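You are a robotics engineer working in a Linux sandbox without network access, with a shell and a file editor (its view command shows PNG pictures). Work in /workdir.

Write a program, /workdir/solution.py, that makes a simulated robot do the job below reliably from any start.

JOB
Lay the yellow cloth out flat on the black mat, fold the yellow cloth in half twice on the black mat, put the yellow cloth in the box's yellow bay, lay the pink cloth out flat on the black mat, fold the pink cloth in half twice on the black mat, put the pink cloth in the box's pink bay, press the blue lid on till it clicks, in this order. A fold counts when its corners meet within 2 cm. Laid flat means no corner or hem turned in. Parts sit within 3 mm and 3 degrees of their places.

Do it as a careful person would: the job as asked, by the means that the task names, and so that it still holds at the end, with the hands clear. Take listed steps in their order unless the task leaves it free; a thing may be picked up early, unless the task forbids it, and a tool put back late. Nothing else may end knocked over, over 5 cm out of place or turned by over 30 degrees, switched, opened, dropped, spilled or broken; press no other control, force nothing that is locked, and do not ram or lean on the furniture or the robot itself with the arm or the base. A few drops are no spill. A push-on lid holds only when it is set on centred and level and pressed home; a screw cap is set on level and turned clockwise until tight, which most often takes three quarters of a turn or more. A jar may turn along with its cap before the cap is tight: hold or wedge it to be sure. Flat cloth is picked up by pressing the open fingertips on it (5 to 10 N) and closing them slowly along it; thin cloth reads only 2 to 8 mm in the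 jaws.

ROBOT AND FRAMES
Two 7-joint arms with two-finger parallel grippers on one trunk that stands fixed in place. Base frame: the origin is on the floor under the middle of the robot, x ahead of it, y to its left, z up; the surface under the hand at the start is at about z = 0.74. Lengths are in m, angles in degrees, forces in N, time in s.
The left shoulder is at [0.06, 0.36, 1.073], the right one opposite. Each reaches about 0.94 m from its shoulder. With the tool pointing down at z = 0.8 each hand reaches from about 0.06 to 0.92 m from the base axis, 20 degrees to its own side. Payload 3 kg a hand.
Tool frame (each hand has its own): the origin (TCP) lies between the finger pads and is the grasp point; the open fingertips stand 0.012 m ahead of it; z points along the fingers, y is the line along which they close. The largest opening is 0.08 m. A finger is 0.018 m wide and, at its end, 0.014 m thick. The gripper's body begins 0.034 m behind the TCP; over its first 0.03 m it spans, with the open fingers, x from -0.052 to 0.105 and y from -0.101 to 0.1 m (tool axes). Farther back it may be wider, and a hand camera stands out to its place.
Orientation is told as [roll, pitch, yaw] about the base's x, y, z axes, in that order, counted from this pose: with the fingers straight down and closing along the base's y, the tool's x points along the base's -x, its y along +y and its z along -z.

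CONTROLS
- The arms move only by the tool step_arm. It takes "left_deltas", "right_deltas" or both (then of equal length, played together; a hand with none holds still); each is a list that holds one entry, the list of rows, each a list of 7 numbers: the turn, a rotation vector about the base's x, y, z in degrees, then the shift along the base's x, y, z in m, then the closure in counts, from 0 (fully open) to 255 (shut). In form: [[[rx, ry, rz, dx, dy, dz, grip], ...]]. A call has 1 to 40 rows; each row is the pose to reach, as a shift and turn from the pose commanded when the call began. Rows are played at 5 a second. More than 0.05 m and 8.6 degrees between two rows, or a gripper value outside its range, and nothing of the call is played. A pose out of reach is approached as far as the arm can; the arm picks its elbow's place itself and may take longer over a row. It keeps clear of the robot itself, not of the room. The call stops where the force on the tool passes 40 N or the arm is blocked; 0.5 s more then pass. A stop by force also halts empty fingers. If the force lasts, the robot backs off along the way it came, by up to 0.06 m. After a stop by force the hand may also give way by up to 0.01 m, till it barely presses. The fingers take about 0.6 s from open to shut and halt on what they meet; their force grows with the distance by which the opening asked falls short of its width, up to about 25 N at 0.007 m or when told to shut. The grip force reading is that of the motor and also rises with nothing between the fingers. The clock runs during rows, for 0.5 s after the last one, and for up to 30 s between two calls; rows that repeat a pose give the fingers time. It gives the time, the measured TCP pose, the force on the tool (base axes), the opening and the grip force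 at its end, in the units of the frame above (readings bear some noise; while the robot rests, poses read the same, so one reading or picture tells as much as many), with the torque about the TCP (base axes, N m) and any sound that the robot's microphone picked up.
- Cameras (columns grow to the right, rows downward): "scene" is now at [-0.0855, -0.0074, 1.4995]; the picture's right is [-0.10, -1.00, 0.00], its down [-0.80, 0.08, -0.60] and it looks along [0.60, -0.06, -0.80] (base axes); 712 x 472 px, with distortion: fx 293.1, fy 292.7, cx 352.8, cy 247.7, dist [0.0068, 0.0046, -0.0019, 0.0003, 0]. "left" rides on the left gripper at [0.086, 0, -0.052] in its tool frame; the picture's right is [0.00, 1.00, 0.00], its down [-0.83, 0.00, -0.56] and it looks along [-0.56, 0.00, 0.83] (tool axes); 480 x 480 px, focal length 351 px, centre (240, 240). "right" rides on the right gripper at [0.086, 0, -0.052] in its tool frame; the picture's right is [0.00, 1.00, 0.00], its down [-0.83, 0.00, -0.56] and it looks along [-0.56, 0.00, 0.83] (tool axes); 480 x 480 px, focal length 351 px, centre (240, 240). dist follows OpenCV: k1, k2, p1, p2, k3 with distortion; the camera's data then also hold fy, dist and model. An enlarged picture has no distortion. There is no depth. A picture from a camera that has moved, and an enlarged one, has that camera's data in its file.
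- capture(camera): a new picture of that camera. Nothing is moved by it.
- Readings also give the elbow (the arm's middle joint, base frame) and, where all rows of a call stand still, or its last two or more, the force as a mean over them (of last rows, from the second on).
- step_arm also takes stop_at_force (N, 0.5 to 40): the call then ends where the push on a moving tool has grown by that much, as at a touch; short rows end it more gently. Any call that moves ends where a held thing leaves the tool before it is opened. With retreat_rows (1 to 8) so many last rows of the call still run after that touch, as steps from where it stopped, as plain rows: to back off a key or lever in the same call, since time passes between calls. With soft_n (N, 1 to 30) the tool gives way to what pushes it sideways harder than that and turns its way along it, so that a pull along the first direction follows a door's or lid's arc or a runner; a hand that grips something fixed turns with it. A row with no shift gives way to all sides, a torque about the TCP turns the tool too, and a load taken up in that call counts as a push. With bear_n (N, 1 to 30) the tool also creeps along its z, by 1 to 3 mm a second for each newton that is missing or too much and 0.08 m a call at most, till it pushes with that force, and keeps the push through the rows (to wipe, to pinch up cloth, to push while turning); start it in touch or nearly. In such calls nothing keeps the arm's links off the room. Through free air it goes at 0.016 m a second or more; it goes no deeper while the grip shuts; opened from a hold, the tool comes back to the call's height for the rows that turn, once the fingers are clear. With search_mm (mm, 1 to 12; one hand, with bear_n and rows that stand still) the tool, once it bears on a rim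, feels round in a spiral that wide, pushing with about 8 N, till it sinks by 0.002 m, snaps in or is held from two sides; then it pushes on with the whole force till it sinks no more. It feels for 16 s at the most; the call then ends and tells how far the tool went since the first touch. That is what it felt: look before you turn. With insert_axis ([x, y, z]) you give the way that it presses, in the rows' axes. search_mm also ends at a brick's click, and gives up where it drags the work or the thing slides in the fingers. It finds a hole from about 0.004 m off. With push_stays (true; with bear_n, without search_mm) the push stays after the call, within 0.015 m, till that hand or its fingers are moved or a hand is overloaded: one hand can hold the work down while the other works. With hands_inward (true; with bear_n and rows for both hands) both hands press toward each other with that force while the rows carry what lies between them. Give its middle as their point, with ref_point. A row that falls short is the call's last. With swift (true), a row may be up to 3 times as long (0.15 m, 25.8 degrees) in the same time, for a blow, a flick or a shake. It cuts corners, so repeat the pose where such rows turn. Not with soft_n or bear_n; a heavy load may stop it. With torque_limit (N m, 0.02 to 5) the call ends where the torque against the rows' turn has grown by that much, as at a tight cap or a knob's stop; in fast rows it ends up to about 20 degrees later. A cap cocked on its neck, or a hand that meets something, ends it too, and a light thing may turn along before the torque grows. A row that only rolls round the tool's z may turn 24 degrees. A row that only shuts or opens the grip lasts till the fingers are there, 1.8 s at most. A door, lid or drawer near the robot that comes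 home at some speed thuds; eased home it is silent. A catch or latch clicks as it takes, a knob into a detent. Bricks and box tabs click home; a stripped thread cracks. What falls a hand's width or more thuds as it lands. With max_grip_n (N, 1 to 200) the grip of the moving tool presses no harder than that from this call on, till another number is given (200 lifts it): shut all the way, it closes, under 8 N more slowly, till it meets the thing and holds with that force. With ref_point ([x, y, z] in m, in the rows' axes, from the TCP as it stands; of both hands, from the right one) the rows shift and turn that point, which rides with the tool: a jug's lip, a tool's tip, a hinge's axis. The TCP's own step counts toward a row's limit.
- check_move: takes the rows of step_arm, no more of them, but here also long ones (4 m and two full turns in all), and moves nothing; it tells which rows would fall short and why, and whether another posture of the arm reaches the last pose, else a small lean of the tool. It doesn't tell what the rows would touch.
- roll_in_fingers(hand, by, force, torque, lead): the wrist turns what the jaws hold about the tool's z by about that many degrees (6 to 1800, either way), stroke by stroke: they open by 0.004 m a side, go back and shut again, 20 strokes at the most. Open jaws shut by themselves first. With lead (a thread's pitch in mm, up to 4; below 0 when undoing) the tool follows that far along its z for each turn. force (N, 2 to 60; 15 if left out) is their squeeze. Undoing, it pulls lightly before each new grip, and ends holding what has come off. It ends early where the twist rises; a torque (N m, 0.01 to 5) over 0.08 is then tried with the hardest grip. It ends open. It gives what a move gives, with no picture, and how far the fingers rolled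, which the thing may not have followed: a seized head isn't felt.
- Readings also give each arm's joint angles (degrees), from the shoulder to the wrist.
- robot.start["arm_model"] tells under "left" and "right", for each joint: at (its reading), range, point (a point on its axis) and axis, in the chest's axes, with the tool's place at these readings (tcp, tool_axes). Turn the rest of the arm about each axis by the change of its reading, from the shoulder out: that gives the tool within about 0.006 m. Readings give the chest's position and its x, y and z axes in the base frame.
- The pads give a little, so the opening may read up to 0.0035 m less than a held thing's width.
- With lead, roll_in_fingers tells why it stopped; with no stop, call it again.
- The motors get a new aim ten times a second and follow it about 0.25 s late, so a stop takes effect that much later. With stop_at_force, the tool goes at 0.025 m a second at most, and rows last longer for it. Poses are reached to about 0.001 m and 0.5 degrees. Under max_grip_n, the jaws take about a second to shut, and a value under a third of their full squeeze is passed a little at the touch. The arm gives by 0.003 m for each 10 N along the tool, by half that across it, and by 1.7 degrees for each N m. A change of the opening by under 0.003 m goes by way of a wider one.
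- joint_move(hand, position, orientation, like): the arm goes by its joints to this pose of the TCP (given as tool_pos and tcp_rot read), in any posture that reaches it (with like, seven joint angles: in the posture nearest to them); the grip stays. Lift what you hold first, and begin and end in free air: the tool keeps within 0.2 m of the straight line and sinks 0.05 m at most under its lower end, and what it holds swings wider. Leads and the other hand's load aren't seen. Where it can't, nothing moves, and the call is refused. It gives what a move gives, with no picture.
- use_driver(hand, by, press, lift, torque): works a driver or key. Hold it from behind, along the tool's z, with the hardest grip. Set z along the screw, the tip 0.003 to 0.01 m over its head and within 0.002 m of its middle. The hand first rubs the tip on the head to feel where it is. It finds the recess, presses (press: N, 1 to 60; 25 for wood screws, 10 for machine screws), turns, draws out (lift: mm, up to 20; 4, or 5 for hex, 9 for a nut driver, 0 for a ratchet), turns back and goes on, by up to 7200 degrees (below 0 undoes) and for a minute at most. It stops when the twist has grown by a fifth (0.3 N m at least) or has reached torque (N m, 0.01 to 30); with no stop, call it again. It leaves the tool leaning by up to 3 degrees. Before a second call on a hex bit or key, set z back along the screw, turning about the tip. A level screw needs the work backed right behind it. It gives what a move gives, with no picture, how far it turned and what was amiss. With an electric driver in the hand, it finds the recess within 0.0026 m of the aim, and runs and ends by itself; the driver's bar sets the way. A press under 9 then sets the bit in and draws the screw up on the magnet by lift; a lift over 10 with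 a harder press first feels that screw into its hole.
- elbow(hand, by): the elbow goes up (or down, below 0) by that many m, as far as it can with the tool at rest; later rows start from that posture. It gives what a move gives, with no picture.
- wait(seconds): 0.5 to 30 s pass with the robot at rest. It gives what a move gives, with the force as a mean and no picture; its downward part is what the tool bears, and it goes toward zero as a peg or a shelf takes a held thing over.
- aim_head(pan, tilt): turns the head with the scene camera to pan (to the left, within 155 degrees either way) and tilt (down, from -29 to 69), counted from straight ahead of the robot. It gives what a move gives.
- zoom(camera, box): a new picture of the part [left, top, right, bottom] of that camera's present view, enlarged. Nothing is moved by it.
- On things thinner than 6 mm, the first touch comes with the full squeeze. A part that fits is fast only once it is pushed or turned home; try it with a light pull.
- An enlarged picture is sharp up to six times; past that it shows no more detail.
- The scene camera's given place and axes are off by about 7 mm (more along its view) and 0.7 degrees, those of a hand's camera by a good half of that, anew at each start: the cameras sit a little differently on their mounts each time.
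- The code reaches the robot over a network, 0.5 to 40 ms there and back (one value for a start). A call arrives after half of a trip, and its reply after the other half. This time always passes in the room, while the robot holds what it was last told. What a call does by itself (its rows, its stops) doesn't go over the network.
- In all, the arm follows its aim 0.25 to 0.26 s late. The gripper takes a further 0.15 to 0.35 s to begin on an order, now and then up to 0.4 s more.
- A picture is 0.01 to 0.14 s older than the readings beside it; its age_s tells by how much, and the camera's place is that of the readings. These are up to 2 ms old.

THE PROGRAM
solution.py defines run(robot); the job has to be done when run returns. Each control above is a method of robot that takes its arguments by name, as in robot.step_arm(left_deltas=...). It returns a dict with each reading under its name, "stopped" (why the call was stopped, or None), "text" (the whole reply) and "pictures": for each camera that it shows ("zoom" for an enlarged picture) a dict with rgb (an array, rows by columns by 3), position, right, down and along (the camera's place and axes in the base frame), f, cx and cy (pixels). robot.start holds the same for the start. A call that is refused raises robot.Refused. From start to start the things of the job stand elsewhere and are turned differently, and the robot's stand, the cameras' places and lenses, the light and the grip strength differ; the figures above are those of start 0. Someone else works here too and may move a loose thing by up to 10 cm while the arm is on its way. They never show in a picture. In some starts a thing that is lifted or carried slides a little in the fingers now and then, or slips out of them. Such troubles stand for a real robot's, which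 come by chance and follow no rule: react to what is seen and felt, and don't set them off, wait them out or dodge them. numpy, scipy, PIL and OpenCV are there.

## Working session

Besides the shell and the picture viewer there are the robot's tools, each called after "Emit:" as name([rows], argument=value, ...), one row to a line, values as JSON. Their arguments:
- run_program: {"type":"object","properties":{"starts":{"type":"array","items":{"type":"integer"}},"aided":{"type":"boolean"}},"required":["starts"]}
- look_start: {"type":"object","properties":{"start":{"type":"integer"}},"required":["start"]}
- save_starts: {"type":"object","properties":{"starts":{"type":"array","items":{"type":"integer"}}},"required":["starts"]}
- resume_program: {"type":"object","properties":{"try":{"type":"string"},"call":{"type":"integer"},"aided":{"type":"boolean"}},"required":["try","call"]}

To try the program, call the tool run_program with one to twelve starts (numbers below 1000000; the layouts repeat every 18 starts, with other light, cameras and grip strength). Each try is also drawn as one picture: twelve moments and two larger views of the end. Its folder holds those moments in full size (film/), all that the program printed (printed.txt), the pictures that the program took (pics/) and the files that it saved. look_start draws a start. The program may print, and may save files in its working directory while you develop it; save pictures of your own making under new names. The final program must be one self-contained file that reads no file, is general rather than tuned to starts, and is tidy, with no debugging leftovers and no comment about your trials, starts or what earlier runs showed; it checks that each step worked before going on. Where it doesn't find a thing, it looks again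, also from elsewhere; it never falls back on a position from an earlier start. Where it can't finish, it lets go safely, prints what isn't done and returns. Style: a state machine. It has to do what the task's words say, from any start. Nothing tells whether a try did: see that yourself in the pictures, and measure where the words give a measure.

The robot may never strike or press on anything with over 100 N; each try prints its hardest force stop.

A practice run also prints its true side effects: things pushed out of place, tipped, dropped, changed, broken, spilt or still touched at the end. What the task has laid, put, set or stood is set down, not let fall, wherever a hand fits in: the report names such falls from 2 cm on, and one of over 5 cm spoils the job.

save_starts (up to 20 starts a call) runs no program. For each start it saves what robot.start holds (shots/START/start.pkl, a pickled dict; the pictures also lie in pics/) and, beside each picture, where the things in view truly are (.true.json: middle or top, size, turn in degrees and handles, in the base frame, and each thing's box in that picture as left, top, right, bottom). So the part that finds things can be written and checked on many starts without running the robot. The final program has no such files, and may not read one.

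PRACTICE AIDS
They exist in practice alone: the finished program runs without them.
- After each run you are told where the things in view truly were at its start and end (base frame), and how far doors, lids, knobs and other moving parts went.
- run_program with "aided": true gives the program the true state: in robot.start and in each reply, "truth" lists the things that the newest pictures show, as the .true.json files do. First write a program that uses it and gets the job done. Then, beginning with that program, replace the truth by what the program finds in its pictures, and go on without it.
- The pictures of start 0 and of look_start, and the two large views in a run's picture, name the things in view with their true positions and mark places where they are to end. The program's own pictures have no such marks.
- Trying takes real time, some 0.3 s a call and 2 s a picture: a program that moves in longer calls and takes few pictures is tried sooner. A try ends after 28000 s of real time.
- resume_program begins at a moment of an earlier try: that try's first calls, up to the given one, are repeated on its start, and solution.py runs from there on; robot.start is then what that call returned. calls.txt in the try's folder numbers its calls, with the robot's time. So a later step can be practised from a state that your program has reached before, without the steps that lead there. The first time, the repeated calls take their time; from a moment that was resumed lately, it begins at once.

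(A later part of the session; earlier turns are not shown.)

```bash
cd /workdir; sed -n 500,1000p solution.py
```

```text
    """The cloth in a picture whose pixels are `cell` wide; thin marks of its colour are left out."""
    mask = colour_mask(view.rgb, colour)
    cores = blobs(opened(mask, max(2, round(0.011 / cell))))
    if not cores:
        return None
    chroma = np.ptp(cv2.GaussianBlur(view.rgb, (3, 3), 0), axis=2)
    reach = max(2, round(0.002 / cell))
    rim = cv2.erode(mask.astype(np.uint8), disc(reach)) == 0
    mask &= ~(rim & (chroma < 0.45 * cv2.dilate(chroma, disc(reach))))
    return max(blobs(opened(mask, 1), cores[0].sum() // 2) or cores, key=lambda blob: (blob & cores[0]).sum())


def spot_cloth(view, colour):
    """Roughly where a cloth lies, or None."""
    grid = Grid((0.55, 0.05), 0.6, 0.003)
    found = blobs(opened(colour_mask(view.from_above(grid, TABLE_Z + 0.012), colour), 4), 400)
    return grid.cells(found[0]).mean(0) if found else None


def outline(mask, grid, spacing=0.001):
    """The mask's outer edge as evenly spaced points, anticlockwise seen from above."""
    edge = max(cv2.findContours(mask.astype(np.uint8), cv2.RETR_EXTERNAL, cv2.CHAIN_APPROX_NONE)[0], key=len)
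    points = ndimage.gaussian_filter1d(grid.xy(edge[:, 0]), 1.0, axis=0, mode="wrap")
    if cross(points, np.roll(points, -1, 0)).sum() < 0:
        points = points[::-1]
    points = np.vstack([points, points[:1]])
    length = np.concatenate([[0], np.cumsum(np.linalg.norm(np.diff(points, axis=0), axis=1))])
    at = np.arange(0, length[-1], spacing)
    return np.column_stack([np.interp(at, length, points[:, k]) for k in range(2)])


def edge_toward(edge, place, course):
    """Where a line from a place inside an outline meets it."""
    offsets = edge - place
    return edge[np.argmin(np.abs(cross(course, offsets)) + (offsets @ course < 0))]


def inner_angles(points, arm):
    """The angle inside an anticlockwise outline at each point, between chords `arm` points long."""
    ahead, behind = np.roll(points, -arm, 0) - points, np.roll(points, arm, 0) - points
    return np.degrees(np.arctan2(cross(ahead, behind), (ahead * behind).sum(1))) % 360


def fit_line(points):
    """Middle, direction (from first to last point) and scatter of the best line through the points."""
    middle = points.mean(0)
    _, spread, axes = np.linalg.svd(points - middle, full_matrices=False)
    return middle, axes[0] * np.sign(axes[0] @ (points[-1] - points[0])), spread[1] / math.sqrt(len(points))


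def weave_field(grey, core, cell):
    """The threads' direction at every second pixel of a map, as a complex number of four times its heading."""
    mean = cv2.GaussianBlur(grey * core, (0, 0), 3) / (cv2.GaussianBlur(core, (0, 0), 3) + 1e-6)
    fine = np.clip(grey - mean, -0.06, 0.06) * core
    x = np.arange(-16, 17) * cell
    bell = np.exp(-0.5 * (x / 0.003) ** 2)
    total, moment = 1e-12, 0.0
    for angle in np.radians(np.arange(0, 180, 15)):
        down, right = (bell * np.exp(2j * np.pi * x * c / WEAVE_PERIOD) for c in (np.cos(angle), np.sin(angle)))
        rr, ii, ri, ir = (cv2.sepFilter2D(fine, -1, a, b)[::2, ::2] for a, b in (
            (right.real, down.real), (right.imag, down.imag), (right.real, down.imag), (right.imag, down.real)))
        power = cv2.GaussianBlur((rr - ii) ** 2 + (ri + ir) ** 2, (0, 0), 3) ** 2
        total, moment = total + power, moment - power * np.exp(4j * angle)
    return moment / total


class Rim:
    """The cloth's outline in one view. Hems run with the weave and stay bright; folds are shaded."""

    HEIGHT = 0.005

    def __init__(self, view, mask, grid):
        z = MAT_Z + self.HEIGHT
        self.view = view
        self.inside = view.from_above(grid, z, mask) > 127
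        self.grey = np.log(view.from_above(grid, z).astype(np.float32).sum(2) + 10)
        self.depth = cv2.distanceTransform(self.inside.astype(np.uint8), cv2.DIST_L2, 3) * grid.cell
        self.field = weave_field(self.grey, (self.depth > 0.0013).astype(np.float32), grid.cell)
        self.points = outline(self.inside, grid)
        self.sharpness = inner_angles(self.points, 5)
        tangent = np.roll(self.points, -6, 0) - np.roll(self.points, 6, 0)
        self.course = np.arctan2(tangent[:, 1], tangent[:, 0])
        inward = np.column_stack([-np.sin(self.course), np.cos(self.course)])
        at = np.clip(grid.pixels(self.points + 0.005 * inward), 0, grid.size - 1).astype(int) // 2
        self.weave = self.field[at[:, 1], at[:, 0]]
        deep, shallow = (np.mean([grid.read(self.grey, self.points + d * inward) for d in depths], 0)
                         for depths in ((0.006, 0.007, 0.008, 0.009), (0.0013, 0.0018, 0.0023)))
        self.shade = np.clip((ndimage.gaussian_filter1d(deep - shallow, 3, mode="wrap") - 0.02) / 0.08, 0, 1)

    def index_of(self, tip):
        seen = self.view.raised(tip.xy, MAT_Z + tip.height, MAT_Z + self.HEIGHT)
        return int(np.argmin(np.linalg.norm(self.points - seen, axis=1) * 12000 + self.sharpness))

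    def agreement(self, part, course):
        """1 where the weave runs along the course, -1 where it runs on the bias."""
        return float((self.weave[part] * np.exp(-4j * course)).real.mean())

    def corner_signs(self, tip):
        """Angle and bluntness of a tip, and the lesser agreement and greater shade of its two edges."""
        k = self.index_of(tip)
        arms = [(k + sense * np.arange(26)) % len(self.points) for sense in (1, -1)]
        ahead, behind = (heading(fit_line(self.points[arm[2:]])[1]) for arm in arms)
        (first, u, _), (second, v, _) = (fit_line(self.points[arm[3:13]]) for arm in arms)
        bluntness = 0.005
        if abs(cross(u, v)) > 0.2:
            meeting = first + u * cross(second - first, v) / cross(u, v)
            bluntness = min(np.linalg.norm(self.points - meeting, axis=1).min(), bluntness)
        agreement = min(self.agreement(arm[6:], math.radians(c)) for arm, c in zip(arms, (ahead, behind)))
        return (behind - ahead) % 360, bluntness, agreement, max(self.shade[arm[9:]].mean() for arm in arms)

    def edge_signs(self, a, b):
        """Length, agreement with the weave, shade and bulge of the outline from tip a anticlockwise to tip b."""
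        first, last = self.index_of(a), self.index_of(b)
        part = (first + np.arange(max((last - first) % len(self.points), 40))) % len(self.points)
        chord = unit(b.xy - a.xy)
        bulge = np.abs(cross(chord, self.points[part] - self.points[first])).max()
        length = np.linalg.norm(np.diff(self.points[np.append(part[::20], last)], axis=0), axis=1).sum()
        part = part[15:-15]
        return (length, self.agreement(part, math.radians(heading(chord))), self.agreement(part, self.course[part]),
                self.shade[part].mean(), bulge)


class Tip:
    """A point where the cloth's outline juts out: a real corner, or merely the end of a fold."""

    def __init__(self, xy, height):
        self.xy, self.height = xy, height
        self.out = None
        self.belief = 0.0


class Ear:
    """A corner that is turned in: where it belongs, how far short it falls, and the ways its two hems run."""

    def __init__(self, corner, depth, wavier, straighter):
        self.corner, self.depth, self.hems = corner, depth, (wavier, straighter)
        self.out = -unit(wavier + straighter)


class Grip:
    """A place to pinch: the fingertips either press on the cloth or stand on both sides of it."""

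    def __init__(self, xy, yaw=0.0, cost=0.0, pressed=True):
        self.xy, self.yaw, self.cost, self.pressed = xy, yaw, cost, pressed
        self.gap = PINCH_GAP if pressed else STRADDLE_GAP


class Sight:
    """A cloth as two views from different places show it."""

    def __init__(self, views, colour):
        self.views, self.colour = views, colour
        self.masks, seen = [], []
        for view in views:
            mask = cloth_mask(view, colour, (view.eye[2] - MAT_Z) / view.focal[0])
            if mask is None:
                raise Mishap(f"the {colour} cloth is not in both pictures")
            self.masks.append(mask.astype(np.uint8) * 255)
            seen.append(view.on_plane(np.argwhere(mask)[::50, ::-1], MAT_Z))
        low, high = np.vstack(seen).min(0), np.vstack(seen).max(0)
        self.grid = Grid((low + high) / 2, min(max(high - low) / 2, 0.35) + 0.02, 0.0005)
        self.cover = np.any([self.slice(self.grid, h) for h in (0.001, 0.004, 0.008, 0.012, 0.017, 0.023)], 0)
        self.footprint = self.slice(self.grid, 0.002)
        self.area = self.footprint.sum() * self.grid.cell ** 2
        self.cells = self.grid.cells(self.cover)[::7]
        self.centre = self.cells.mean(0)

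    def slice(self, grid, height):
        """Where both views allow cloth at this height over the mat."""
        first, second = (v.from_above(grid, MAT_Z + height, m) > 127 for v, m in zip(self.views, self.masks))
        return first & second

    def clutter(self):
        """Points on the other coloured things that lie near the cloth."""
        grid = Grid(self.centre, 0.26, 0.004)
        foreign = True
        for view, mask in zip(self.views, self.masks):
            rgb = view.from_above(grid, MAT_Z + 0.005)
            coloured = np.ptp(rgb, axis=2) > np.maximum(0.28 * rgb.max(2), 30)
            foreign = foreign & coloured & (view.from_above(grid, MAT_Z + 0.005, mask) == 0)
        return grid.cells(opened(foreign, 3))

    def locate(self, view, xy):
        """The tip that one view shows at xy, at the height where it best fits the other view."""
        heights = np.arange(0.0, 0.05, 0.0007)
        places = [view.raised(xy, MAT_Z + Rim.HEIGHT, MAT_Z + height) for height in heights]
        misfits = []
        for place, height in zip(places, heights):
            grid = Grid(place, 0.007, 0.0005)
            first, second = (v.from_above(grid, MAT_Z + height, m) for v, m in zip(self.views, self.masks))
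            misfits.append(cv2.absdiff(first, second).mean() / 255 + 0.5 * height)
        best = int(np.argmin(misfits))
        return Tip(places[best], heights[best])

    def rims(self):
        return [Rim(view, mask, self.grid) for view, mask in zip(self.views, self.masks)]

    def tips(self):
        found = []
        for rim in self.rims:
            fine = (rim.sharpness + inner_angles(rim.points, 14)) / 2
            for angles, apart in ((fine, 0.015), (inner_angles(rim.points, 30), 0.03)):
                peaks = (angles == ndimage.minimum_filter1d(angles, 21, mode="wrap")) & (angles < 150)
                found += [(apart, angles[k], rim.view, rim.points[k]) for k in np.flatnonzero(peaks)]
        tips = []
        for apart, _, view, xy in sorted(found, key=lambda f: f[:2]):
            tip = self.locate(view, xy)
            near = self.cells[np.linalg.norm(self.cells - tip.xy, axis=1) < 0.03]
            if len(near) and all(dist(tip.xy, other.xy) > apart for other in tips):
                tip.out = unit(tip.xy - near.mean(0))
                tip.belief = corner_belief(*np.mean([rim.corner_signs(tip) for rim in self.rims], 0))
                tips.append(tip)
        return tips

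    def grip_at(self, tip, yaw):
        """The best place near a tip for a hand with this yaw, or None."""
        along, across = np.meshgrid(*[np.arange(-100, 101) * 0.001] * 2)
        points = tip.xy + along[..., None] * direction(yaw) + across[..., None] * direction(yaw + 90)
        cloth = self.grid.read(self.cover, points).astype(np.float32)
        reach = np.hypot(along, across)

        def under_fingers(gap, grow):
            share = cv2.blur(cloth, (19 + 2 * grow, 15 + 2 * grow))
            return [np.roll(share, sense * round(gap * 500 + 7), 0) for sense in (1, -1)]

        support = np.minimum(*under_fingers(PINCH_GAP, 0))
        pressing = np.where(support > 0.55, reach / 0.03 + 0.4 - 1.2 * np.minimum(support, 0.75), 9.0)
        between = cv2.blur(cloth, (19, round(STRADDLE_GAP * 1000))) * STRADDLE_GAP
        free = (np.maximum(*under_fingers(STRADDLE_GAP, 2)) < 0.01) & (between > 0.009)
        offset = np.linalg.norm(points - tip.xy + 0.02 * tip.out, axis=2)
        straddling = np.where(free, 0.6 + offset / 0.012 + abs(cross(direction(yaw), tip.out)), 9.0)
        costs = np.minimum(pressing, straddling)
        best = np.unravel_index(np.argmin(costs), costs.shape)
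        if costs[best] > 1.6:
            return None
        return Grip(points[best], yaw, float(costs[best]), bool(pressing[best] <= straddling[best]))

    def rectangle(self):
        return Rectangle.around(self.edge)

    def edge(self):
        return outline(self.footprint, self.grid)

    def corners_by(self, yaw):
        """The tips at the outline's corners, anticlockwise from the far left of one who faces `yaw`."""
        return [min(self.tips, key=lambda tip: dist(tip.xy, c)) for c in Rectangle.around(self.edge, yaw).corners()]

    def side_middles(self, yaw):
        """The middles of the outline's left and right side, for one who faces `yaw`."""
        corners = [tip.xy for tip in self.corners_by(yaw)]
        sides = [((a + b) / 2, -perp(unit(b - a))) for a, b in (corners[:2], corners[2:])]
        return [edge_toward(self.edge, middle - 0.04 * out, out) for middle, out in sides]

    def worst_corner(self):
        """The corner of a nearly square outline that falls shortest of where its two hems would meet."""
        frame, ears = self.rectangle, []
        for signs in itertools.product((1, -1), (1, -1)):
            inset = frame.size / 2 - frame.local(self.edge) * signs
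            hems = [self.edge[(inset[:, k] < 0.035) & (np.abs(inset[:, 1 - k] - 0.11) < 0.06)] for k in range(2)]
            if min(map(len, hems)) > 50:
                (first, u, _), (second, v, _) = sorted(map(fit_line, hems), key=lambda line: -line[2])
                corner = first + u * cross(second - first, v) / cross(u, v)
                ears.append(Ear(corner, nearest(corner[None], self.edge), unit(first - corner), unit(second - corner)))
        return max(ears, key=lambda ear: ear.depth, default=None)

    def flanks(self):
        """The middles of the outline's two long sides, as tips."""
        frame = self.rectangle
        tips = []
        for out in frame.axes[np.argmin(frame.size)] * [[1], [-1]]:
            tips.append(Tip(edge_toward(self.edge, self.centre, out), 0.0))
            tips[-1].out = out
        return tips

    def edges(self):
        """Pairs of tips, anticlockwise, each with how much it looks like a whole hem."""
        for a, b in itertools.permutations(self.tips, 2):
            if 0.11 < dist(a.xy, b.xy) < 0.3:
                signs = np.mean([rim.edge_signs(a, b) for rim in self.rims], 0)
                yield hem_belief(*signs) * (0.6 + 0.4 * a.belief) * (0.6 + 0.4 * b.belief), a, b


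def corner_belief(angle, bluntness, agreement, shade):
    score = 0.5 - max(abs(angle - 90) - 8, 0) / 12 - (bluntness - 0.001) / 0.0007 + 2.5 * agreement - 2.0 * shade
    return 1 / (1 + math.exp(-score))


def hem_belief(length, along_chord, along_rim, shade, bulge):
    return float(np.interp(length, [0.10, 0.15, 0.23, 0.275, 0.32], [0.2, 0.55, 1.0, 1.0, 0.0])
                 * np.interp(0.6 * along_chord + 0.4 * along_rim, [-0.5, 0.0, 0.8], [0.0, 0.3, 1.0])
                 * (1 - 0.5 * shade) * np.interp(bulge, [0.02, 0.07], [1.0, 0.0]))


# ---------------------------------------------------------------- seeing the layers of a folded cloth

def woven(view, grid, z):
    """How strongly each place on a map is textured in all directions, as cloth is and print is not."""
    grey = np.log(view.from_above(grid, z).astype(np.float32).sum(2) + 10)
    band = np.clip(cv2.GaussianBlur(grey, (0, 0), 1.0) - cv2.GaussianBlur(grey, (0, 0), 2.5), -0.03, 0.03)
    down, right = np.gradient(band)
    dd, rr, dr = (cv2.GaussianBlur(a, (0, 0), 4) for a in (down * down, right * right, down * right))
    return np.sqrt(np.maximum((dd + rr) / 2 - np.hypot((dd - rr) / 2, dr), 0))


def hem_inset(view, z, corner, along, inward):
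    """How far in from one side of a corner the innermost hem runs."""
    a, b = np.meshgrid(np.arange(0.0, 0.024, 0.0004), np.arange(-0.004, 0.055, 0.0004))
    strength = 0.0
    for slope in np.linspace(-0.36, 0.36, 19):
        points = corner + a[..., None] * along + (b + slope * (a - 0.012))[..., None] * inward
        grey = np.log(view.sample(points, z).astype(np.float32).sum(2) + 10)
        steps = np.subtract(*(ndimage.gaussian_filter1d(grey, blur, axis=0, order=1) for blur in (1.5, 5)))
        low, high = np.percentile(steps, (30, 70), axis=1)
        strength = np.maximum(strength, np.maximum(low, -high))
    peaks = (strength == ndimage.maximum_filter1d(strength, 11)) & (strength > 0.0075)
    return b[peaks, 0].max(initial=0.0)


class Packet:
    """A twice folded cloth, seen from above. Its frame's axes point to the hems at its tail and at its open side."""

    def __init__(self, view, colour, place, ground, yaw):
        grid, z = Grid(place, 0.12, 0.0004), ground + 0.005
        texture = woven(view, grid, z)
        level = np.median(texture[np.linalg.norm(grid.points - place, axis=2) < 0.04])
        mask = closed((texture > 0.55 * level) & colour_mask(view.from_above(grid, z), colour), 4)
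        found = blobs(opened(ndimage.binary_fill_holes(opened(mask, 6)), 25))
        if not found:
            raise Mishap("the folded cloth is not in sight")
        self.edge, self.z = outline(found[0], grid), z
        frame = Rectangle.around(self.edge, yaw)
        self.centre, self.axes = frame.centre, frame.axes * [[1], [-1]]
        local = (grid.cells(found[0]) - self.centre) @ self.axes.T
        self.corner = self.centre + frame.size / 2 @ self.axes
        self.lag, self.lead = np.zeros(2), np.zeros(2)
        for k in range(2):
            chord = local[np.abs(local[:, 1 - k] - frame.size[1 - k] / 2 + 0.022) < 0.004, k]
            start = self.corner - self.axes[1 - k] * (0.008 + self.lag[0])
            top = min(frame.size[k] / 2 - hem_inset(view, z, start, -self.axes[1 - k], -self.axes[k]), chord.max())
            self.lag[k] = chord.max() - top
            self.lead[k] = max(top - chord.min() - PACKET_SIZE[k], 0.0) * (2 - k)

    @property
    def spread(self):
        """How far apart the four corners lie: the top one lags behind some layers and leads others."""
        return float(np.linalg.norm(self.lag + self.lead))

    @property
    def wanted_shift(self):
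        """The shift of the upper layers that would bring the corners together."""
        return (self.lag - self.lead) @ self.axes


# ---------------------------------------------------------------- seeing the box and the lid

BAY_PLACE = {"yellow": -0.0875, "pink": 0.0875}
RIM_SIZE = (0.346, 0.172)
BAY_SIZE = 0.167
FRAME_SIZE = 0.146
PLATE_Z = 0.749
HOME_PLATE_Z = 0.783
LID_SIGHT_Z = 0.765


def bay_of(box, colour):
    return Rectangle(box.at([BAY_PLACE[colour], 0.0]), box.yaw, (BAY_SIZE, BAY_SIZE))


def spot_box(view):
    """Roughly where the yellow and the pink frame on the box's floor are, or None."""
    grid, stencil = Grid((0.55, -0.15), 0.55, 0.004), Grid((0, 0), 0.202, 0.004)
    rgb = view.from_above(grid, FLOOR_Z)
    masks = {colour: colour_mask(rgb, colour, 0.6).astype(np.float32) for colour in BAY_PLACE}
    best, found = 0.4, None
    for yaw in range(-180, 180, 5):
        scores = []
        for colour, mask in masks.items():
            bay = bay_of(Rectangle((0, 0), yaw, BOX_SIZE), colour)
            beyond = bay.outside(stencil.points) + (BAY_SIZE - FRAME_SIZE) / 2
            frame, wall = (beyond < 0) & (beyond > -0.014), (beyond > 0.004) & (beyond < 0.02)
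            scores.append(cv2.filter2D(mask, -1, (frame / frame.sum() - wall / wall.sum()).astype(np.float32)))
        score = np.sqrt(np.prod(np.maximum(scores, 0), 0))
        if score.max() > best:
            best, found = score.max(), Rectangle(grid.cells(score == score.max())[0], yaw, BOX_SIZE)
    return found


def spot_lid(view):
    """Roughly where the deep blue lid lies, or None."""
    grid = Grid((0.55, -0.25), 0.55, 0.003)
    hsv = cv2.cvtColor(cv2.GaussianBlur(view.from_above(grid, LID_SIGHT_Z), (5, 5), 0), cv2.COLOR_RGB2HSV_FULL)
    hue = hsv[..., 0] * 360.0 / 256
    for least in (210, 207, 213, 204, 216, 200, 220):
        for blob in blobs(opened(closed((hue > least) & (hue < 245) & (hsv[..., 1] > 60), 1), 5), 4500):
            lid = Rectangle.around(grid.cells(blob))
            if lid.size[0] < lid.size[1]:
                lid = Rectangle(lid.centre, wrap(lid.yaw + 90, 180), lid.size[::-1])
            if np.abs(lid.size - BOX_SIZE).max() < 0.04:
                return Rectangle(lid.centre, lid.yaw, BOX_SIZE)
    return None


def still_there(view, lid):
    """Whether a close view shows the lid's long sides and its far end where they were."""
    (length, width), offsets = np.array(BOX_SIZE) / 2, np.linspace(-0.016, 0.016, 65)
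    sides = [[(x, sense * (width + d)) for d in offsets] for sense in (1, -1) for x in (0.09, 0.11, 0.13)]
    end = [[(length + d, y) for d in offsets] for y in (-0.04, 0.0, 0.04)]
    points = on_plate(lid, sides + end)
    steps = end_of_blue(view.sample(points[..., :2], points[..., 2]).astype(float))
    errors = np.where(steps.max(1) > 0.08, np.abs(offsets[steps.argmax(1)]), 1.0)
    return np.median(errors.reshape(3, 3), axis=1).max() < 0.009


def lies_in_bay(view, bay, colour):
    """Whether a view from above shows a cloth that fills its bay's frame and keeps within the bay's walls."""
    grid = Grid(bay.centre, 0.16, 0.001)
    beyond = bay.outside(grid.points)
    low, high = (colour_mask(view.from_above(grid, z), colour) for z in (FLOOR_Z + 0.006, RIM_Z))
    cloth = [blob for blob in blobs(opened(high, 2), 400) if (blob & (beyond < 0)).any()]
    return low[beyond < -0.028].mean() > 0.8 and all(beyond[blob].max() < 0.003 for blob in cloth)


def bright_line(profiles):
    grey = ndimage.gaussian_filter1d(np.log(profiles.sum(2) + 10), 3.0, axis=1)
    return grey - np.maximum(np.roll(grey, 16, 1), np.roll(grey, -16, 1))


def end_of_blue(profiles):
    blueness = np.log(profiles[..., 2] + 10) - np.log(profiles[..., :2].mean(2) + 10)
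    return -8 * ndimage.gaussian_filter1d(blueness, 3.0, axis=1, order=1)


def on_plate(p, local):
    """Points on a flat thing at the pose p, from their places along its length and its width."""
    return p[:3] + np.asarray(local, float) @ (tool_axes(p) @ TOOL_DOWN)[:, :2].T


def fit_plate(view, p, size, strength, reaches, level):
    """The pose near p of a rectangle on whose sides `strength` peaks, or None if too little of it shows.

    Three sides do for a rectangle that is known to be level.
    """
    normals = np.array([[1, 0], [0, 1], [-1, 0], [0, -1]])
    for reach in reaches:
        offsets = np.arange(-reach - 0.005, reach + 0.005, 0.00025)
        rays, sides = [], []
        for side, out in enumerate(normals):
            along = np.linspace(-0.44, 0.44, 24) * size[1 - side % 2]
            local = out * (size[side % 2] / 2 + offsets)[None, :, None] + perp(out) * along[:, None, None]
            rows = [on_plate(p, local + perp(out) * s) for s in (0.0, -0.002, 0.002)]
            profiles = np.mean([view.sample(r[..., :2], r[..., 2]) for r in rows], 0)
            for row, peaks in zip(rows[0][:, 20:-20], strength(profiles)[:, 20:-20]):
                if peaks.max() > 0.02:
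                    rays.append(row[np.argmax(peaks)] - view.eye)
                    sides.append(side)
        rays, sides = np.reshape(rays, (-1, 3)), np.array(sides, int)

        def misfit(q):
            axes = tool_axes(q) @ TOOL_DOWN
            eye, ways = (view.eye - q[:3]) @ axes, rays @ axes
            local = eye[:2] - ways[:, :2] * eye[2] / ways[:, 2:]
            beyond = (local * normals[sides]).sum(1) - np.take(size, sides % 2) / 2
            return np.append(beyond / 0.0005, q[3:5] * (10 if level else 0.1))

        for loss in ("soft_l1", "cauchy"):
            p = optimize.least_squares(misfit, p, loss=loss, x_scale=[0.001] * 3 + [0.3] * 3).x
    fitting = np.bincount(sides[np.abs(misfit(p)[:-2]) < 2], minlength=4)
    return p if sorted(fitting)[1 if level else 0] >= 8 else None


def measure_box(view, guess):
    rim = fit_plate(view, pose(guess.centre, RIM_Z, guess.yaw), RIM_SIZE, bright_line, (0.014, 0.004), level=True)
    return None if rim is None else Rectangle(view.raised(rim[:2], rim[2], RIM_Z), rim[5], BOX_SIZE)


def measure_lid(view, guess):
    """The pose of the lid's top; it may lean on the box."""
    edge = fit_plate(view, pose(guess.centre, LID_SIGHT_Z, wrap(guess.yaw, 180)), BOX_SIZE, end_of_blue, (0.03, 0.004),
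                     level=False)
    if edge is None:
        return None
    leaning = np.linalg.norm(edge[3:5]) > 3
    return pose(edge, edge[2] + 0.003, edge[5], edge[4] * leaning, edge[3] * leaning)


# ---------------------------------------------------------------- where the hands can go

PINCH_Z = MAT_Z + TIP
FULL_STRETCH = 0.712
OWN_SIDE = 0.22
TRAIL = 0.26
SLIDE_LEAN = 15
BODY = np.array([[x, y, -0.045] for x in (-0.05, 0.0, 0.032) for y in np.linspace(-0.098, 0.098, 15)]
                + [[x, y, -0.045] for x in np.linspace(0.04, 0.105, 5) for y in (-0.018, 0.018)])


def leaned(p, toward, degrees):
```

```bash
cd /workdir; sed -n 1000,1500p solution.py
```

```text
def leaned(p, toward, degrees):
    """The pose with its fingers tipped toward a level direction, about the tool point."""
    lean = Rotation.from_rotvec(np.array([toward[1], -toward[0], 0.0]) * degrees, degrees=True)
    angles = (lean * Rotation.from_euler("xyz", p[3:], degrees=True)).as_euler("xyz", degrees=True)
    return np.array([*p[:3], angles[0], angles[1], wrap(angles[2], about=p[5])])


def trailing(xy, yaw, forward, lean):
    """A pose on the mat whose fingers trail behind the hand, so that they slide forward without digging in."""
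    return leaned(pose(xy, PINCH_Z + FINGER * math.sin(math.radians(lean)), yaw), -forward, lean)


def skimming(pin, out, yaw, gap, hover):
    """A pose with one fingertip on the mat at `pin`, and the other `gap` farther out and `hover` higher."""
    slope = hover / (gap + FINGER)
    return leaned(pose(pin + out * gap / 2, PINCH_Z + (gap / 2 + FINGER) * slope, yaw), out, math.degrees(slope))


def above(p, height):
    return p + [0, 0, height, 0, 0, 0]


def drawn_back(p, distance):
    """The pose, moved back along its fingers."""
    return np.array([*placed(p, [0, 0, -distance]), *p[3:]])


def within_reach(hand, p):
    """The pose, tipped outward as far as the arm needs to get there."""
    outward = unit(p[:2] - SHOULDER[hand][:2])
    for degrees in range(0, 40, 3):
        tipped = leaned(p, outward, degrees)
        if stretch_of_arm(hand, tipped) < FULL_STRETCH - 0.015:
            break
    return tipped


def off_shoulder(hand, xy):
    """The place, moved away from the shoulder till the hand can rise there with the elbow up."""
    out = xy - SHOULDER[hand][:2]
    return xy + unit(out) * max(0.42 - np.linalg.norm(out), 0.0)


def can_reach(hand, p):
    turn = SIDE[hand] * (p[5] - heading(p[:2] - SHOULDER[hand][:2]))
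    return -195 < turn < 105 and 0.24 < stretch_of_arm(hand, p) < FULL_STRETCH


def vantage(hand, eye, target, yaw=0.0):
    """The pose that aims the hand's camera at a target from `eye`, or from as near to there as the arm gets."""
    back = np.append(unit(SHOULDER[hand][:2] - eye[:2]), 0.0)
    for distance in np.arange(0, 0.3, 0.01):
        p = aimed(eye + back * distance, target, yaw)
        if stretch_of_arm(hand, p) < FULL_STRETCH - 0.015:
            break
    return p


def placed(p, points):
    """Points given in the tool's frame, in the base frame."""
    return p[:3] + np.asarray(points) @ tool_axes(p).T


def nearest(a, b):
    return float(np.linalg.norm(a[:, None] - b[None], axis=2).min())


def hands_clear(poses):
    """Whether the two grippers, wrists and forearms stay apart at these poses."""
    def forearm(hand):
        wrist = placed(poses[hand], [0, 0, -0.2])[:2]
        return wrist + np.linspace(0, 0.3, 12)[:, None] * unit(SHOULDER[hand][:2] - wrist)

    return (nearest(*(placed(poses[h], BODY)[:, :2] for h in HANDS)) > 0.014
            and nearest(*map(forearm, HANDS)) > 0.15)


def stages_clear(stages, count=6):
    """Whether both hands can pass from each stage (a pose for each hand) to the next."""
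    return all(hands_clear({h: a[h] + (b[h] - a[h]) * share for h in HANDS})
               for a, b in zip(stages, stages[1:]) for share in np.linspace(0, 1, count + 1)[1:])


def ways_of(stages):
    return {h: [stage[h] for stage in stages] for h in stages[0]}


def parked(hand):
    return pose((0.45, SIDE[hand] * 0.48), 1.08)


def route(now, goals):
    """Stages that take the hands to their goals without their meeting."""
    def spaced(poses, gap):
        line = unit(poses["left"][:2] - poses["right"][:2])
        return {h: within_reach(h, pose(p[:2] + SIDE[h] * gap * unit(line + [0, 1]), max(p[2], 0.9), p[5]))
                for h, p in poses.items()}

    for stages in ([], [spaced(goals, 0.06)], [spaced(now, 0.06)], [spaced(now, 0.07), spaced(goals, 0.07)]):
        if stages_clear([now, *stages, goals], 10):
            return [*stages, goals]
    return [spaced(now, 0.14), spaced(goals, 0.14), goals]


class Pair:
    """Both hands holding a cloth between them; each is turned by its own angle from facing the other."""

    def __init__(self, grips):
        line = grips["left"].xy - grips["right"].xy
        self.grips = grips
        self.centre = (grips["left"].xy + grips["right"].xy) / 2
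        self.yaw = wrap(heading(line) - 90)
        self.span = float(np.linalg.norm(line))
        self.turns = {h: 0.0 for h in HANDS}

    def at(self, centre, yaw, height):
        """The hands' poses with their middle at `centre` and their fingertips so high over the mat."""
        poses = {}
        for h in HANDS:
            out = SIDE[h] * direction(yaw + 90)
            p = pose(centre + out * self.span / 2, PINCH_Z + height, yaw - SIDE[h] * 90 + self.turns[h])
            poses[h] = within_reach(h, p) if height > 0 else p
        return poses

    def pinches(self):
        return self.at(self.centre, self.yaw, 0.0)

    def swing(self, centre, yaw, heights):
        """Stages that carry the cloth from where it was pinched to a new place and heading."""
        count = max(2, math.ceil(abs(yaw - self.yaw) / 20))
        return [self.at(self.centre + (centre - self.centre) * k, self.yaw + (yaw - self.yaw) * k,
                        np.interp(k, [0, 0.5], heights)) for k in np.linspace(0, 1, count + 1)]


class Table:
    """What stands on the table, and the moves that it leaves room for."""

    def __init__(self, mat, box):
        self.mat, self.box = mat, box
        self.clutter = np.zeros((0, 2))

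    def has_room(self, hand, p, gap):
        """Whether the hand reaches this low pose and keeps off the box and other things."""
        half = gap / 2 + 0.028
        fingers = placed(p, [[x, y, 0] for x in (-0.012, 0.012) for y in np.linspace(-half, half, 5)])[:, :2]
        body = placed(p, BODY + [0, 0, 0.011])
        low = body[body[:, 2] < RIM_Z + 0.005, :2]
        return (can_reach(hand, p) and self.box.outside(np.vstack([fingers, low])).min() > 0.008
                and (not len(self.clutter) or nearest(fingers, self.clutter) > 0.004))

    def suits(self, poses):
        """Whether both hands, shut, have room at these low poses."""
        return hands_clear(poses) and all(self.has_room(h, poses[h], 0.0) for h in HANDS)

    def plan_trail(self, hand, yaw, out):
        """Where one hand, which holds a tip that points `out`, trails the cloth across the mat: (cost, hang, laid)."""
        options = []
        for course, shift in itertools.product((50, 230, 130, 310), (0.0, 0.025, 0.05)):
            way = direction(course)
            middle = self.mat.centre + shift * unit(SHOULDER[hand][:2] - self.mat.centre)
            last_yaw = wrap(yaw + course - heading(out), about=-SIDE[hand] * 45)
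            laid = pose(middle + 0.135 * way, PINCH_Z + 0.006, last_yaw)
            hang = within_reach(hand, pose(middle - 0.225 * way, 1.09, last_yaw))
            if (self.has_room(hand, laid, OPEN / 2) and can_reach(hand, hang)
                    and all(SIDE[hand] * p[1] > -OWN_SIDE for p in (hang, laid))):
                options.append((shift * 5 + 0.3 * (course % 180 > 90) + abs(last_yaw - yaw) / 600, hang, laid))
        return min(options, key=lambda option: option[0], default=None)

    def plan_drag(self, sight, tip):
        """The hand and the grip with which to lift the cloth by a tip."""
        options = []
        for hand, swerve, flip in itertools.product(HANDS, (0, -25, 25, -50, 50), (0, 180)):
            yaw = wrap(heading(tip.out) + flip + swerve, about=-SIDE[hand] * 45)
            grip = SIDE[hand] * tip.xy[1] > -OWN_SIDE and sight.grip_at(tip, yaw)
            if grip and self.has_room(hand, pose(grip.xy, PINCH_Z, yaw), grip.gap):
                trail = self.plan_trail(hand, yaw, tip.out)
                if trail:
                    options.append((grip.cost + trail[0] + abs(yaw) / 600, hand, grip))
        return min(options, key=lambda option: option[0])[1:] if options else None

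    def landing_for(self, pair, way):
        """Where the pair ends when it trails the cloth along the mat, toward (-1) or away from (1) the robot."""
        left = max(pair.span - 0.24, 0.0) / 2
        for lead in np.arange(0.12 if pair.span < 0.25 else 0.05, 0.03, -0.015):
            end = self.mat.at([way * lead, left])
            if all(self.has_room(h, p, PINCH_GAP) for h, p in
                   pair.at(end + way * direction(self.mat.yaw) * 0.012, self.mat.yaw, 0.0).items()):
                return end
        return None

    def plan_slide(self, sight, a, b):
        """Both hands press on the corners a and b and draw the cloth along: (first poses, last poses), or None."""
        along = unit(b.xy - a.xy)
        forward = -perp(along)
        spots = [a.xy + 0.015 * along - 0.02 * forward, b.xy - 0.015 * along - 0.02 * forward]
        course = wrap(self.mat.yaw, 90, heading(forward))
        middle = (spots[0] + spots[1]) / 2
        ahead, aside = direction(course), direction(course + 90)
        room = CLOTH_SIZE / 2 - 0.008 - (middle - self.mat.centre) @ ahead
        lengths = np.arange(np.clip(room, 0.03, 0.1), 0.015, -0.01)
        for lean, length in sorted(itertools.product((SLIDE_LEAN, 8, 0), lengths), key=lambda c: -c[0] - 400 * c[1]):
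            drift = np.clip((self.mat.centre - middle) @ aside, -length / 3, length / 3)
            turn = np.clip(course - heading(forward), -length * 200, length * 200)
            reach = direction(heading(along) + turn) * (dist(*spots) / 2 + 0.003)
            ends = [middle + ahead * length + aside * drift + sense * reach for sense in (-1, 1)]
            for order in ((0, 1), (1, 0)):
                yaw = wrap(heading(spots[order[0]] - spots[order[1]]) - 90)
                first, last = ({h: trailing(places[k], yaw + turned - SIDE[h] * 90, forward, lean)
                                for h, k in zip(HANDS, order)} for places, turned in ((spots, 0), (ends, turn)))
                if abs(yaw) < 100 and self.suits(first) and self.suits(last):
                    return first, last
        return None

    def plan_stroke(self, ear):
        """One hand holds a hem down while the other strokes it out over the ear: (first poses, last poses), or None."""
        along, inward = ear.hems
        pin = ear.corner + 0.225 * along + 0.015 * inward
        start, end = (ear.corner + a * along + b * inward for a, b in ((0.05, 0.015), (-0.004, 0.009)))
        for lean, (stroker, holder) in itertools.product((SLIDE_LEAN, 8, 0), (HANDS, HANDS[::-1])):
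            yaw = wrap(heading(-SIDE[stroker] * along) - 90)
            first, last = ({stroker: trailing(place, yaw - SIDE[stroker] * 90, -along, lean),
                            holder: pose(pin, PINCH_Z, yaw - SIDE[holder] * 90)} for place in (start, end))
            if abs(yaw) < 100 and self.suits(first) and self.suits(last):
                return first, last
        return None

    def plan_unfold(self, ear):
        """One finger pins the cloth behind an ear, the other skims out over it: (hand, poses, gaps), or None."""
        width = 2 * max(ear.depth, 0.0114) + 0.006
        count = round(width / 0.005) + 1
        gaps, hovers = np.linspace(0, width, count), np.linspace(0.0006, 0.0034, count)
        pin = ear.corner - ear.out * (width + FINGER)
        options = []
        for hand, flip in itertools.product(HANDS, (90, -90)):
            yaw = wrap(heading(ear.out) + flip, about=-SIDE[hand] * 45)
            poses = [skimming(pin, ear.out, yaw, gap, hover) for gap, hover in zip(gaps, hovers)]
            if SIDE[hand] * pin[1] > -OWN_SIDE and self.has_room(hand, poses[-1], width - 0.02):
                options.append((dist(pin, SHOULDER[hand][:2]) + abs(yaw) / 300, hand, poses, list(gaps)))
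        return min(options, key=lambda option: option[0])[1:] if options else None

    def plan_spread(self, sight, a, b, side=1.0):
        """Both hands lift the cloth by two tips and lay it out, turned over if side is -1: (cost, pair, way)."""
        best = None
        for tips in (dict(zip(HANDS, (a, b))), dict(zip(HANDS, (b, a)))):
            yaw = wrap(heading(tips["left"].xy - tips["right"].xy) - 90)
            if abs(yaw) > 100:
                continue
            way = side if direction(yaw) @ (a.xy - sight.centre) > 0 else -side
            choices = {h: [] for h in HANDS}
            for h, turn in itertools.product(HANDS, (0, -20, 20, -40, 40, -65, 65, -90, 90)):
                grip_yaw = yaw - SIDE[h] * 90 + turn
                grip = sight.grip_at(tips[h], grip_yaw)
                if grip and self.has_room(h, pose(grip.xy, PINCH_Z, grip_yaw), grip.gap):
                    choices[h].append((grip.cost + math.sqrt(abs(turn) / 120), grip))
            for left, right in sorted(itertools.product(*choices.values()), key=lambda c: c[0][0] + c[1][0]):
                cost = left[0] + right[0] + abs(yaw) / 100
                if best and cost >= best[0]:
                    break
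                pair = Pair({"left": left[1], "right": right[1]})
                pair.turns = {h: pair.grips[h].yaw - pair.yaw + SIDE[h] * 90 for h in HANDS}
                end = self.landing_for(pair, way) if hands_clear(pair.pinches()) else None
                if end is not None:
                    hang = end - TRAIL * way * direction(self.mat.yaw)
                    stages = pair.swing(hang, self.mat.yaw, (0.1, 0.27))
                    if stages_clear(stages, 1) and all(can_reach(h, s[h]) for s in stages for h in HANDS):
                        best = (cost, pair, way)
        return best


# ---------------------------------------------------------------- getting about and looking

UNREADABLE = (ValueError, IndexError, cv2.error)


class Explorer:
    """Moves through free air and finds the things of the job."""

    def __init__(self, robot):
        self.robot = robot
        self.arms, self.eyes = Arms(robot), Eyes(robot)
        self.table = None

    def go_to(self, goals, rest=0):
        """Move through free air; a hand without a goal stands aside."""
        arms = self.arms
        low = {h: arms.shifted(h, dz=max(0.835 - arms.aim[h][2], 0.0)) for h in HANDS}
        goals = {h: goals[h] if h in goals else parked(h) for h in HANDS}
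        if max(dist(goals[h][:3], arms.aim[h][:3]) + dist(goals[h][3:], arms.aim[h][3:]) / 300 for h in HANDS) > 0.006:
            rise = [low] if min(arms.aim[h][2] for h in HANDS) < 0.82 else []
            arms.travel(ways_of(rise + route(low, goals)), rest)

    def limber_up(self, hands):
        """Stand aside and bring these arms back to a roomy posture."""
        arms = self.arms
        for hand in hands:
            try:
                self.go_to({})
            except Mishap:
                arms.move({hand: arms.shifted(hand, 0.0, SIDE[hand] * 0.05, max(0.98 - arms.aim[hand][2], 0.0))})
            with contextlib.suppress(self.robot.Refused):
                arms.resume_posture(hand, parked(hand))

    def pictures_from(self, stance):
        """The hand cameras' views from these poses, with the fingers open."""
        self.arms.gap = {h: OPEN for h in HANDS}
        self.go_to(stance, rest=2)
        return [self.eyes.capture(hand) for hand in stance]

    def look_down(self, place, z, yaw=0.0):
        """The right hand's view of a place from high above it."""
        eye = np.array([*place, z + 0.36])
        return self.pictures_from({"right": vantage("right", eye, [*place, z], wrap(yaw, 180))})[0]

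    def views_around(self):
        """Views of the table from ever new places."""
        self.go_to({}, rest=2)
        yield self.eyes.capture("scene")
        for x, y in itertools.product((0.5, 0.75), (0.35, 0.0, -0.35)):
            hand = "left" if y >= 0 else "right"
            eye = np.array([x - 0.05, y + SIDE[hand] * 0.08, 1.2])
            yield self.pictures_from({hand: vantage(hand, eye, [x, y, TABLE_Z])})[0]
        self.go_to({})
        for pan in (30, -30, 0):
            self.robot.aim_head(pan=pan, tilt=52)
            yield self.eyes.capture("scene")

    def search(self, name, spot, inspect, hint=None):
        """What `inspect` makes of the hinted place, or else of a place that `spot` finds in a wider view."""
        guesses = itertools.chain([hint], map(spot, self.views_around()))
        for guess in guesses:
            with contextlib.suppress(*UNREADABLE):
                if guess is not None and (found := inspect(guess)) is not None:
                    return found
        raise Mishap(f"the {name} is not in sight")

    def find_mat(self):
        """The mat, measured from five places that also calibrate the cameras."""
        def inspect(mat):
            (x, y), target = mat.centre, [*mat.centre, MAT_Z]
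            self.go_to({})
            views = [self.eyes.zoom_on(self.eyes.capture("scene"), with_height(mat.corners(0.04), MAT_Z))]
            views += self.pictures_from({h: aimed([min(x - 0.02, 0.58), y + SIDE[h] * 0.26, MAT_Z + 0.36], target,
                                                  -SIDE[h] * 90) for h in HANDS})
            views += self.pictures_from(side_by_side(mat.centre))
            return calibrate(self.eyes, views, mat)

        return self.search("black mat", spot_mat, inspect)

    def find_box(self, hint=None):
        def inspect(guess):
            view = self.look_down(guess.centre, RIM_Z, guess.yaw)
            guess = spot_box(view)
            if guess is None:
                return None
            fine = self.eyes.zoom_on(view, with_height(guess.corners(0.02), RIM_Z))
            return measure_box(fine, guess)

        return self.search("box", spot_box, inspect, hint)

    def find_lid(self, hint=None):
        def inspect(guess):
            view = self.look_down(guess.centre, LID_SIGHT_Z, guess.yaw)
            guess = spot_lid(view)
            return guess and measure_lid(view, guess)

        return self.search("lid", spot_lid, inspect, hint)

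    def find_cloth(self, colour, hint=None):
        sight = self.search(f"{colour} cloth", lambda view: spot_cloth(view, colour),
                            lambda place: self.look_at(colour, place), hint)
        self.table.clutter = sight.clutter()
        return sight

    def look_at(self, colour, place):
        """The cloth near a place, seen from two sides; None if it is not wholly in view."""
        aside = place[1] - self.table.mat.centre[1]
        if abs(aside) < 0.15:
            stances = [side_by_side(place)]
        else:
            hand = "left" if aside > 0 else "right"
            stances = [{hand: vantage(hand, np.array([place[0], place[1] + dy, MAT_Z + 0.34]), [*place, MAT_Z])}
                       for dy in (-0.1, 0.1)]
        views = []
        for stance in stances:
            for whole in self.pictures_from(stance):
                mask = cloth_mask(whole, colour, (whole.eye[2] - MAT_Z) / whole.focal[0])
                if mask is None or mask.sum() < 2000 or mask.sum() > mask[2:-2, 2:-2].sum():
                    return None
                views.append(self.eyes.sharpen(whole, mask))
        return Sight(views, colour)

    def look_at_packet(self, colour, place, ground, tail):
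        """The layers of a folded cloth whose hems point about toward the heading `tail`."""
        view = self.look_down(place, ground)
        fine = self.eyes.zoom_on(view, with_height(Rectangle(place, tail, (0.16, 0.16)).corners(0.012), ground))
        packet = Packet(fine, colour, place, ground, tail)
        return packet


def side_by_side(place):
    """Poses from which both hands look at a place between them."""
    return {h: aimed([min(place[0], 0.52), place[1] + SIDE[h] * 0.14, MAT_Z + 0.38], [*place, MAT_Z]) for h in HANDS}


# ---------------------------------------------------------------- handling a cloth

CLOTH_GRIP_N = 9
PRESS_N = 5
FOLD_GAP = 0.037
END_SCOOPS = ((0.034, 2.6, 0.006), (0.038, 1.9, 0.0), (0.04, 2.2, 0.006))
PACKET_REACH = 0.042
BOTH_LAYERS = 0.0038
LANDING_LEAN = 16
FIRST_FOLD_YAW = 50
SECOND_FOLD_YAW = -45
WAY_INTO_BAY = ((-0.13, 0.106), (-0.09, 0.096), (-0.06, 0.085), (-0.015, 0.06), (0.025, 0.045), (0.041, 0.028),
                (0.043, 0.012))
WAY_OUT_OF_BAY = ((0.055, 0.02), (0.056, 0.042), (0.08, 0.046), (0.08, 0.1))


class ClothHandler(Explorer):
    """Pinches, spreads, folds and stows a cloth."""

    def set_jaws(self, gaps):
        self.arms.set_gap(gaps, max_grip_n=CLOTH_GRIP_N if self.holding() else 200)

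    def holding(self):
        return [h for h in HANDS if self.arms.gap[h] == 0 and self.arms.width(h) > 0.001]

    # ---- taking hold and letting go

    def touch_down(self, hands, push=PRESS_N):
        arms = self.arms
        for _ in range(4):
            arms.play({h: [arms.aim[h]] * 3 for h in hands}, bear_n=push)
            if all(arms.force(h)[2] > push / 3 for h in hands):
                return

    def set_fingertips(self, poses, push=PRESS_N):
        self.arms.move({h: [drawn_back(p, d) for d in (0.024, 0.012, 0.005)] for h, p in poses.items()})
        self.touch_down(poses, push)

    def work_jaws(self, hands, gap, push=PRESS_N, squeeze=CLOTH_GRIP_N):
        """Close or open the fingers while their tips press on the cloth."""
        arms = self.arms
        for _ in range(4):
            if arms.play({h: [arms.aim[h]] for h in hands}, {h: [gap] for h in hands}, bear_n=push, max_grip_n=squeeze):
                break

    def work_jaws_along(self, hand, gap, shift, push=PRESS_N):
        """The same, in step with a shift of the hand; the jaws, which lag, get their orders one row early."""
        arms, first = self.arms, self.arms.width(hand)
        shares = np.linspace(0, 1, max(round(abs(gap - first) / 0.005), 1) + 1)
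        arms.play({hand: [arms.shifted(hand, *(shift * share)) for share in shares]},
                  {hand: [first + (gap - first) * share for share in (*shares[1:], 1.0)]}, bear_n=push, max_grip_n=200)

    def close_on_cloth(self, hands):
        """Close the pressed fingertips along the cloth, and lift a little to feel what stays in them."""
        arms = self.arms
        self.work_jaws(hands, 0.0)
        thick = [h for h in hands if arms.width(h) > 0.006]
        if thick:
            arms.play({h: [arms.aim[h]] * 5 for h in thick}, bear_n=2, max_grip_n=2 * CLOTH_GRIP_N)
        lifted = {h: arms.shifted(h, dz=0.014) for h in hands}
        arms.move(lifted, rest=2) or arms.move(lifted, rest=2)

    def pinch(self, poses, gaps, deeper):
        """Pinch the cloth up at these poses; a hand that comes up empty tries once more, shifted by `deeper`."""
        arms = self.arms
        self.set_jaws(gaps)
        self.go_to({h: above(p, 0.075) for h, p in poses.items()})
        self.set_fingertips(poses)
        self.close_on_cloth(poses)
        empty = [h for h in poses if h not in self.holding()]
        if empty:
            again = {h: poses[h] + [*deeper[h], 0, 0, 0, 0] for h in empty}
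            arms.move({h: above(again[h], 0.04) for h in empty})
            self.set_jaws({h: gaps[h] + 0.008 for h in empty})
            self.set_fingertips(again)
            self.close_on_cloth(empty)
        if any(h not in self.holding() for h in poses):
            raise Mishap("a pinch came up empty")

    def carry(self, stages, **options):
        """Move through these stages with the cloth in hand."""
        arms, hands = self.arms, list(stages[0])
        for _ in range(3):
            done = arms.move(ways_of(stages), **options)
            if any(h not in self.holding() for h in hands):
                raise Mishap("the cloth slipped from a hand")
            if done:
                return
            stages = stages[int(np.argmin([dist(s[hands[0]][:3], arms.aim[hands[0]][:3]) for s in stages])):]
        raise Mishap(arms.hindrance())

    def lift_off(self, hands):
        arms = self.arms
        arms.move({h: [arms.shifted(h, dz=0.015), arms.shifted(h, dz=0.08)] for h in hands})

    def release(self, hands, gap=0.036):
        self.arms.set_gap({h: gap for h in hands})
```

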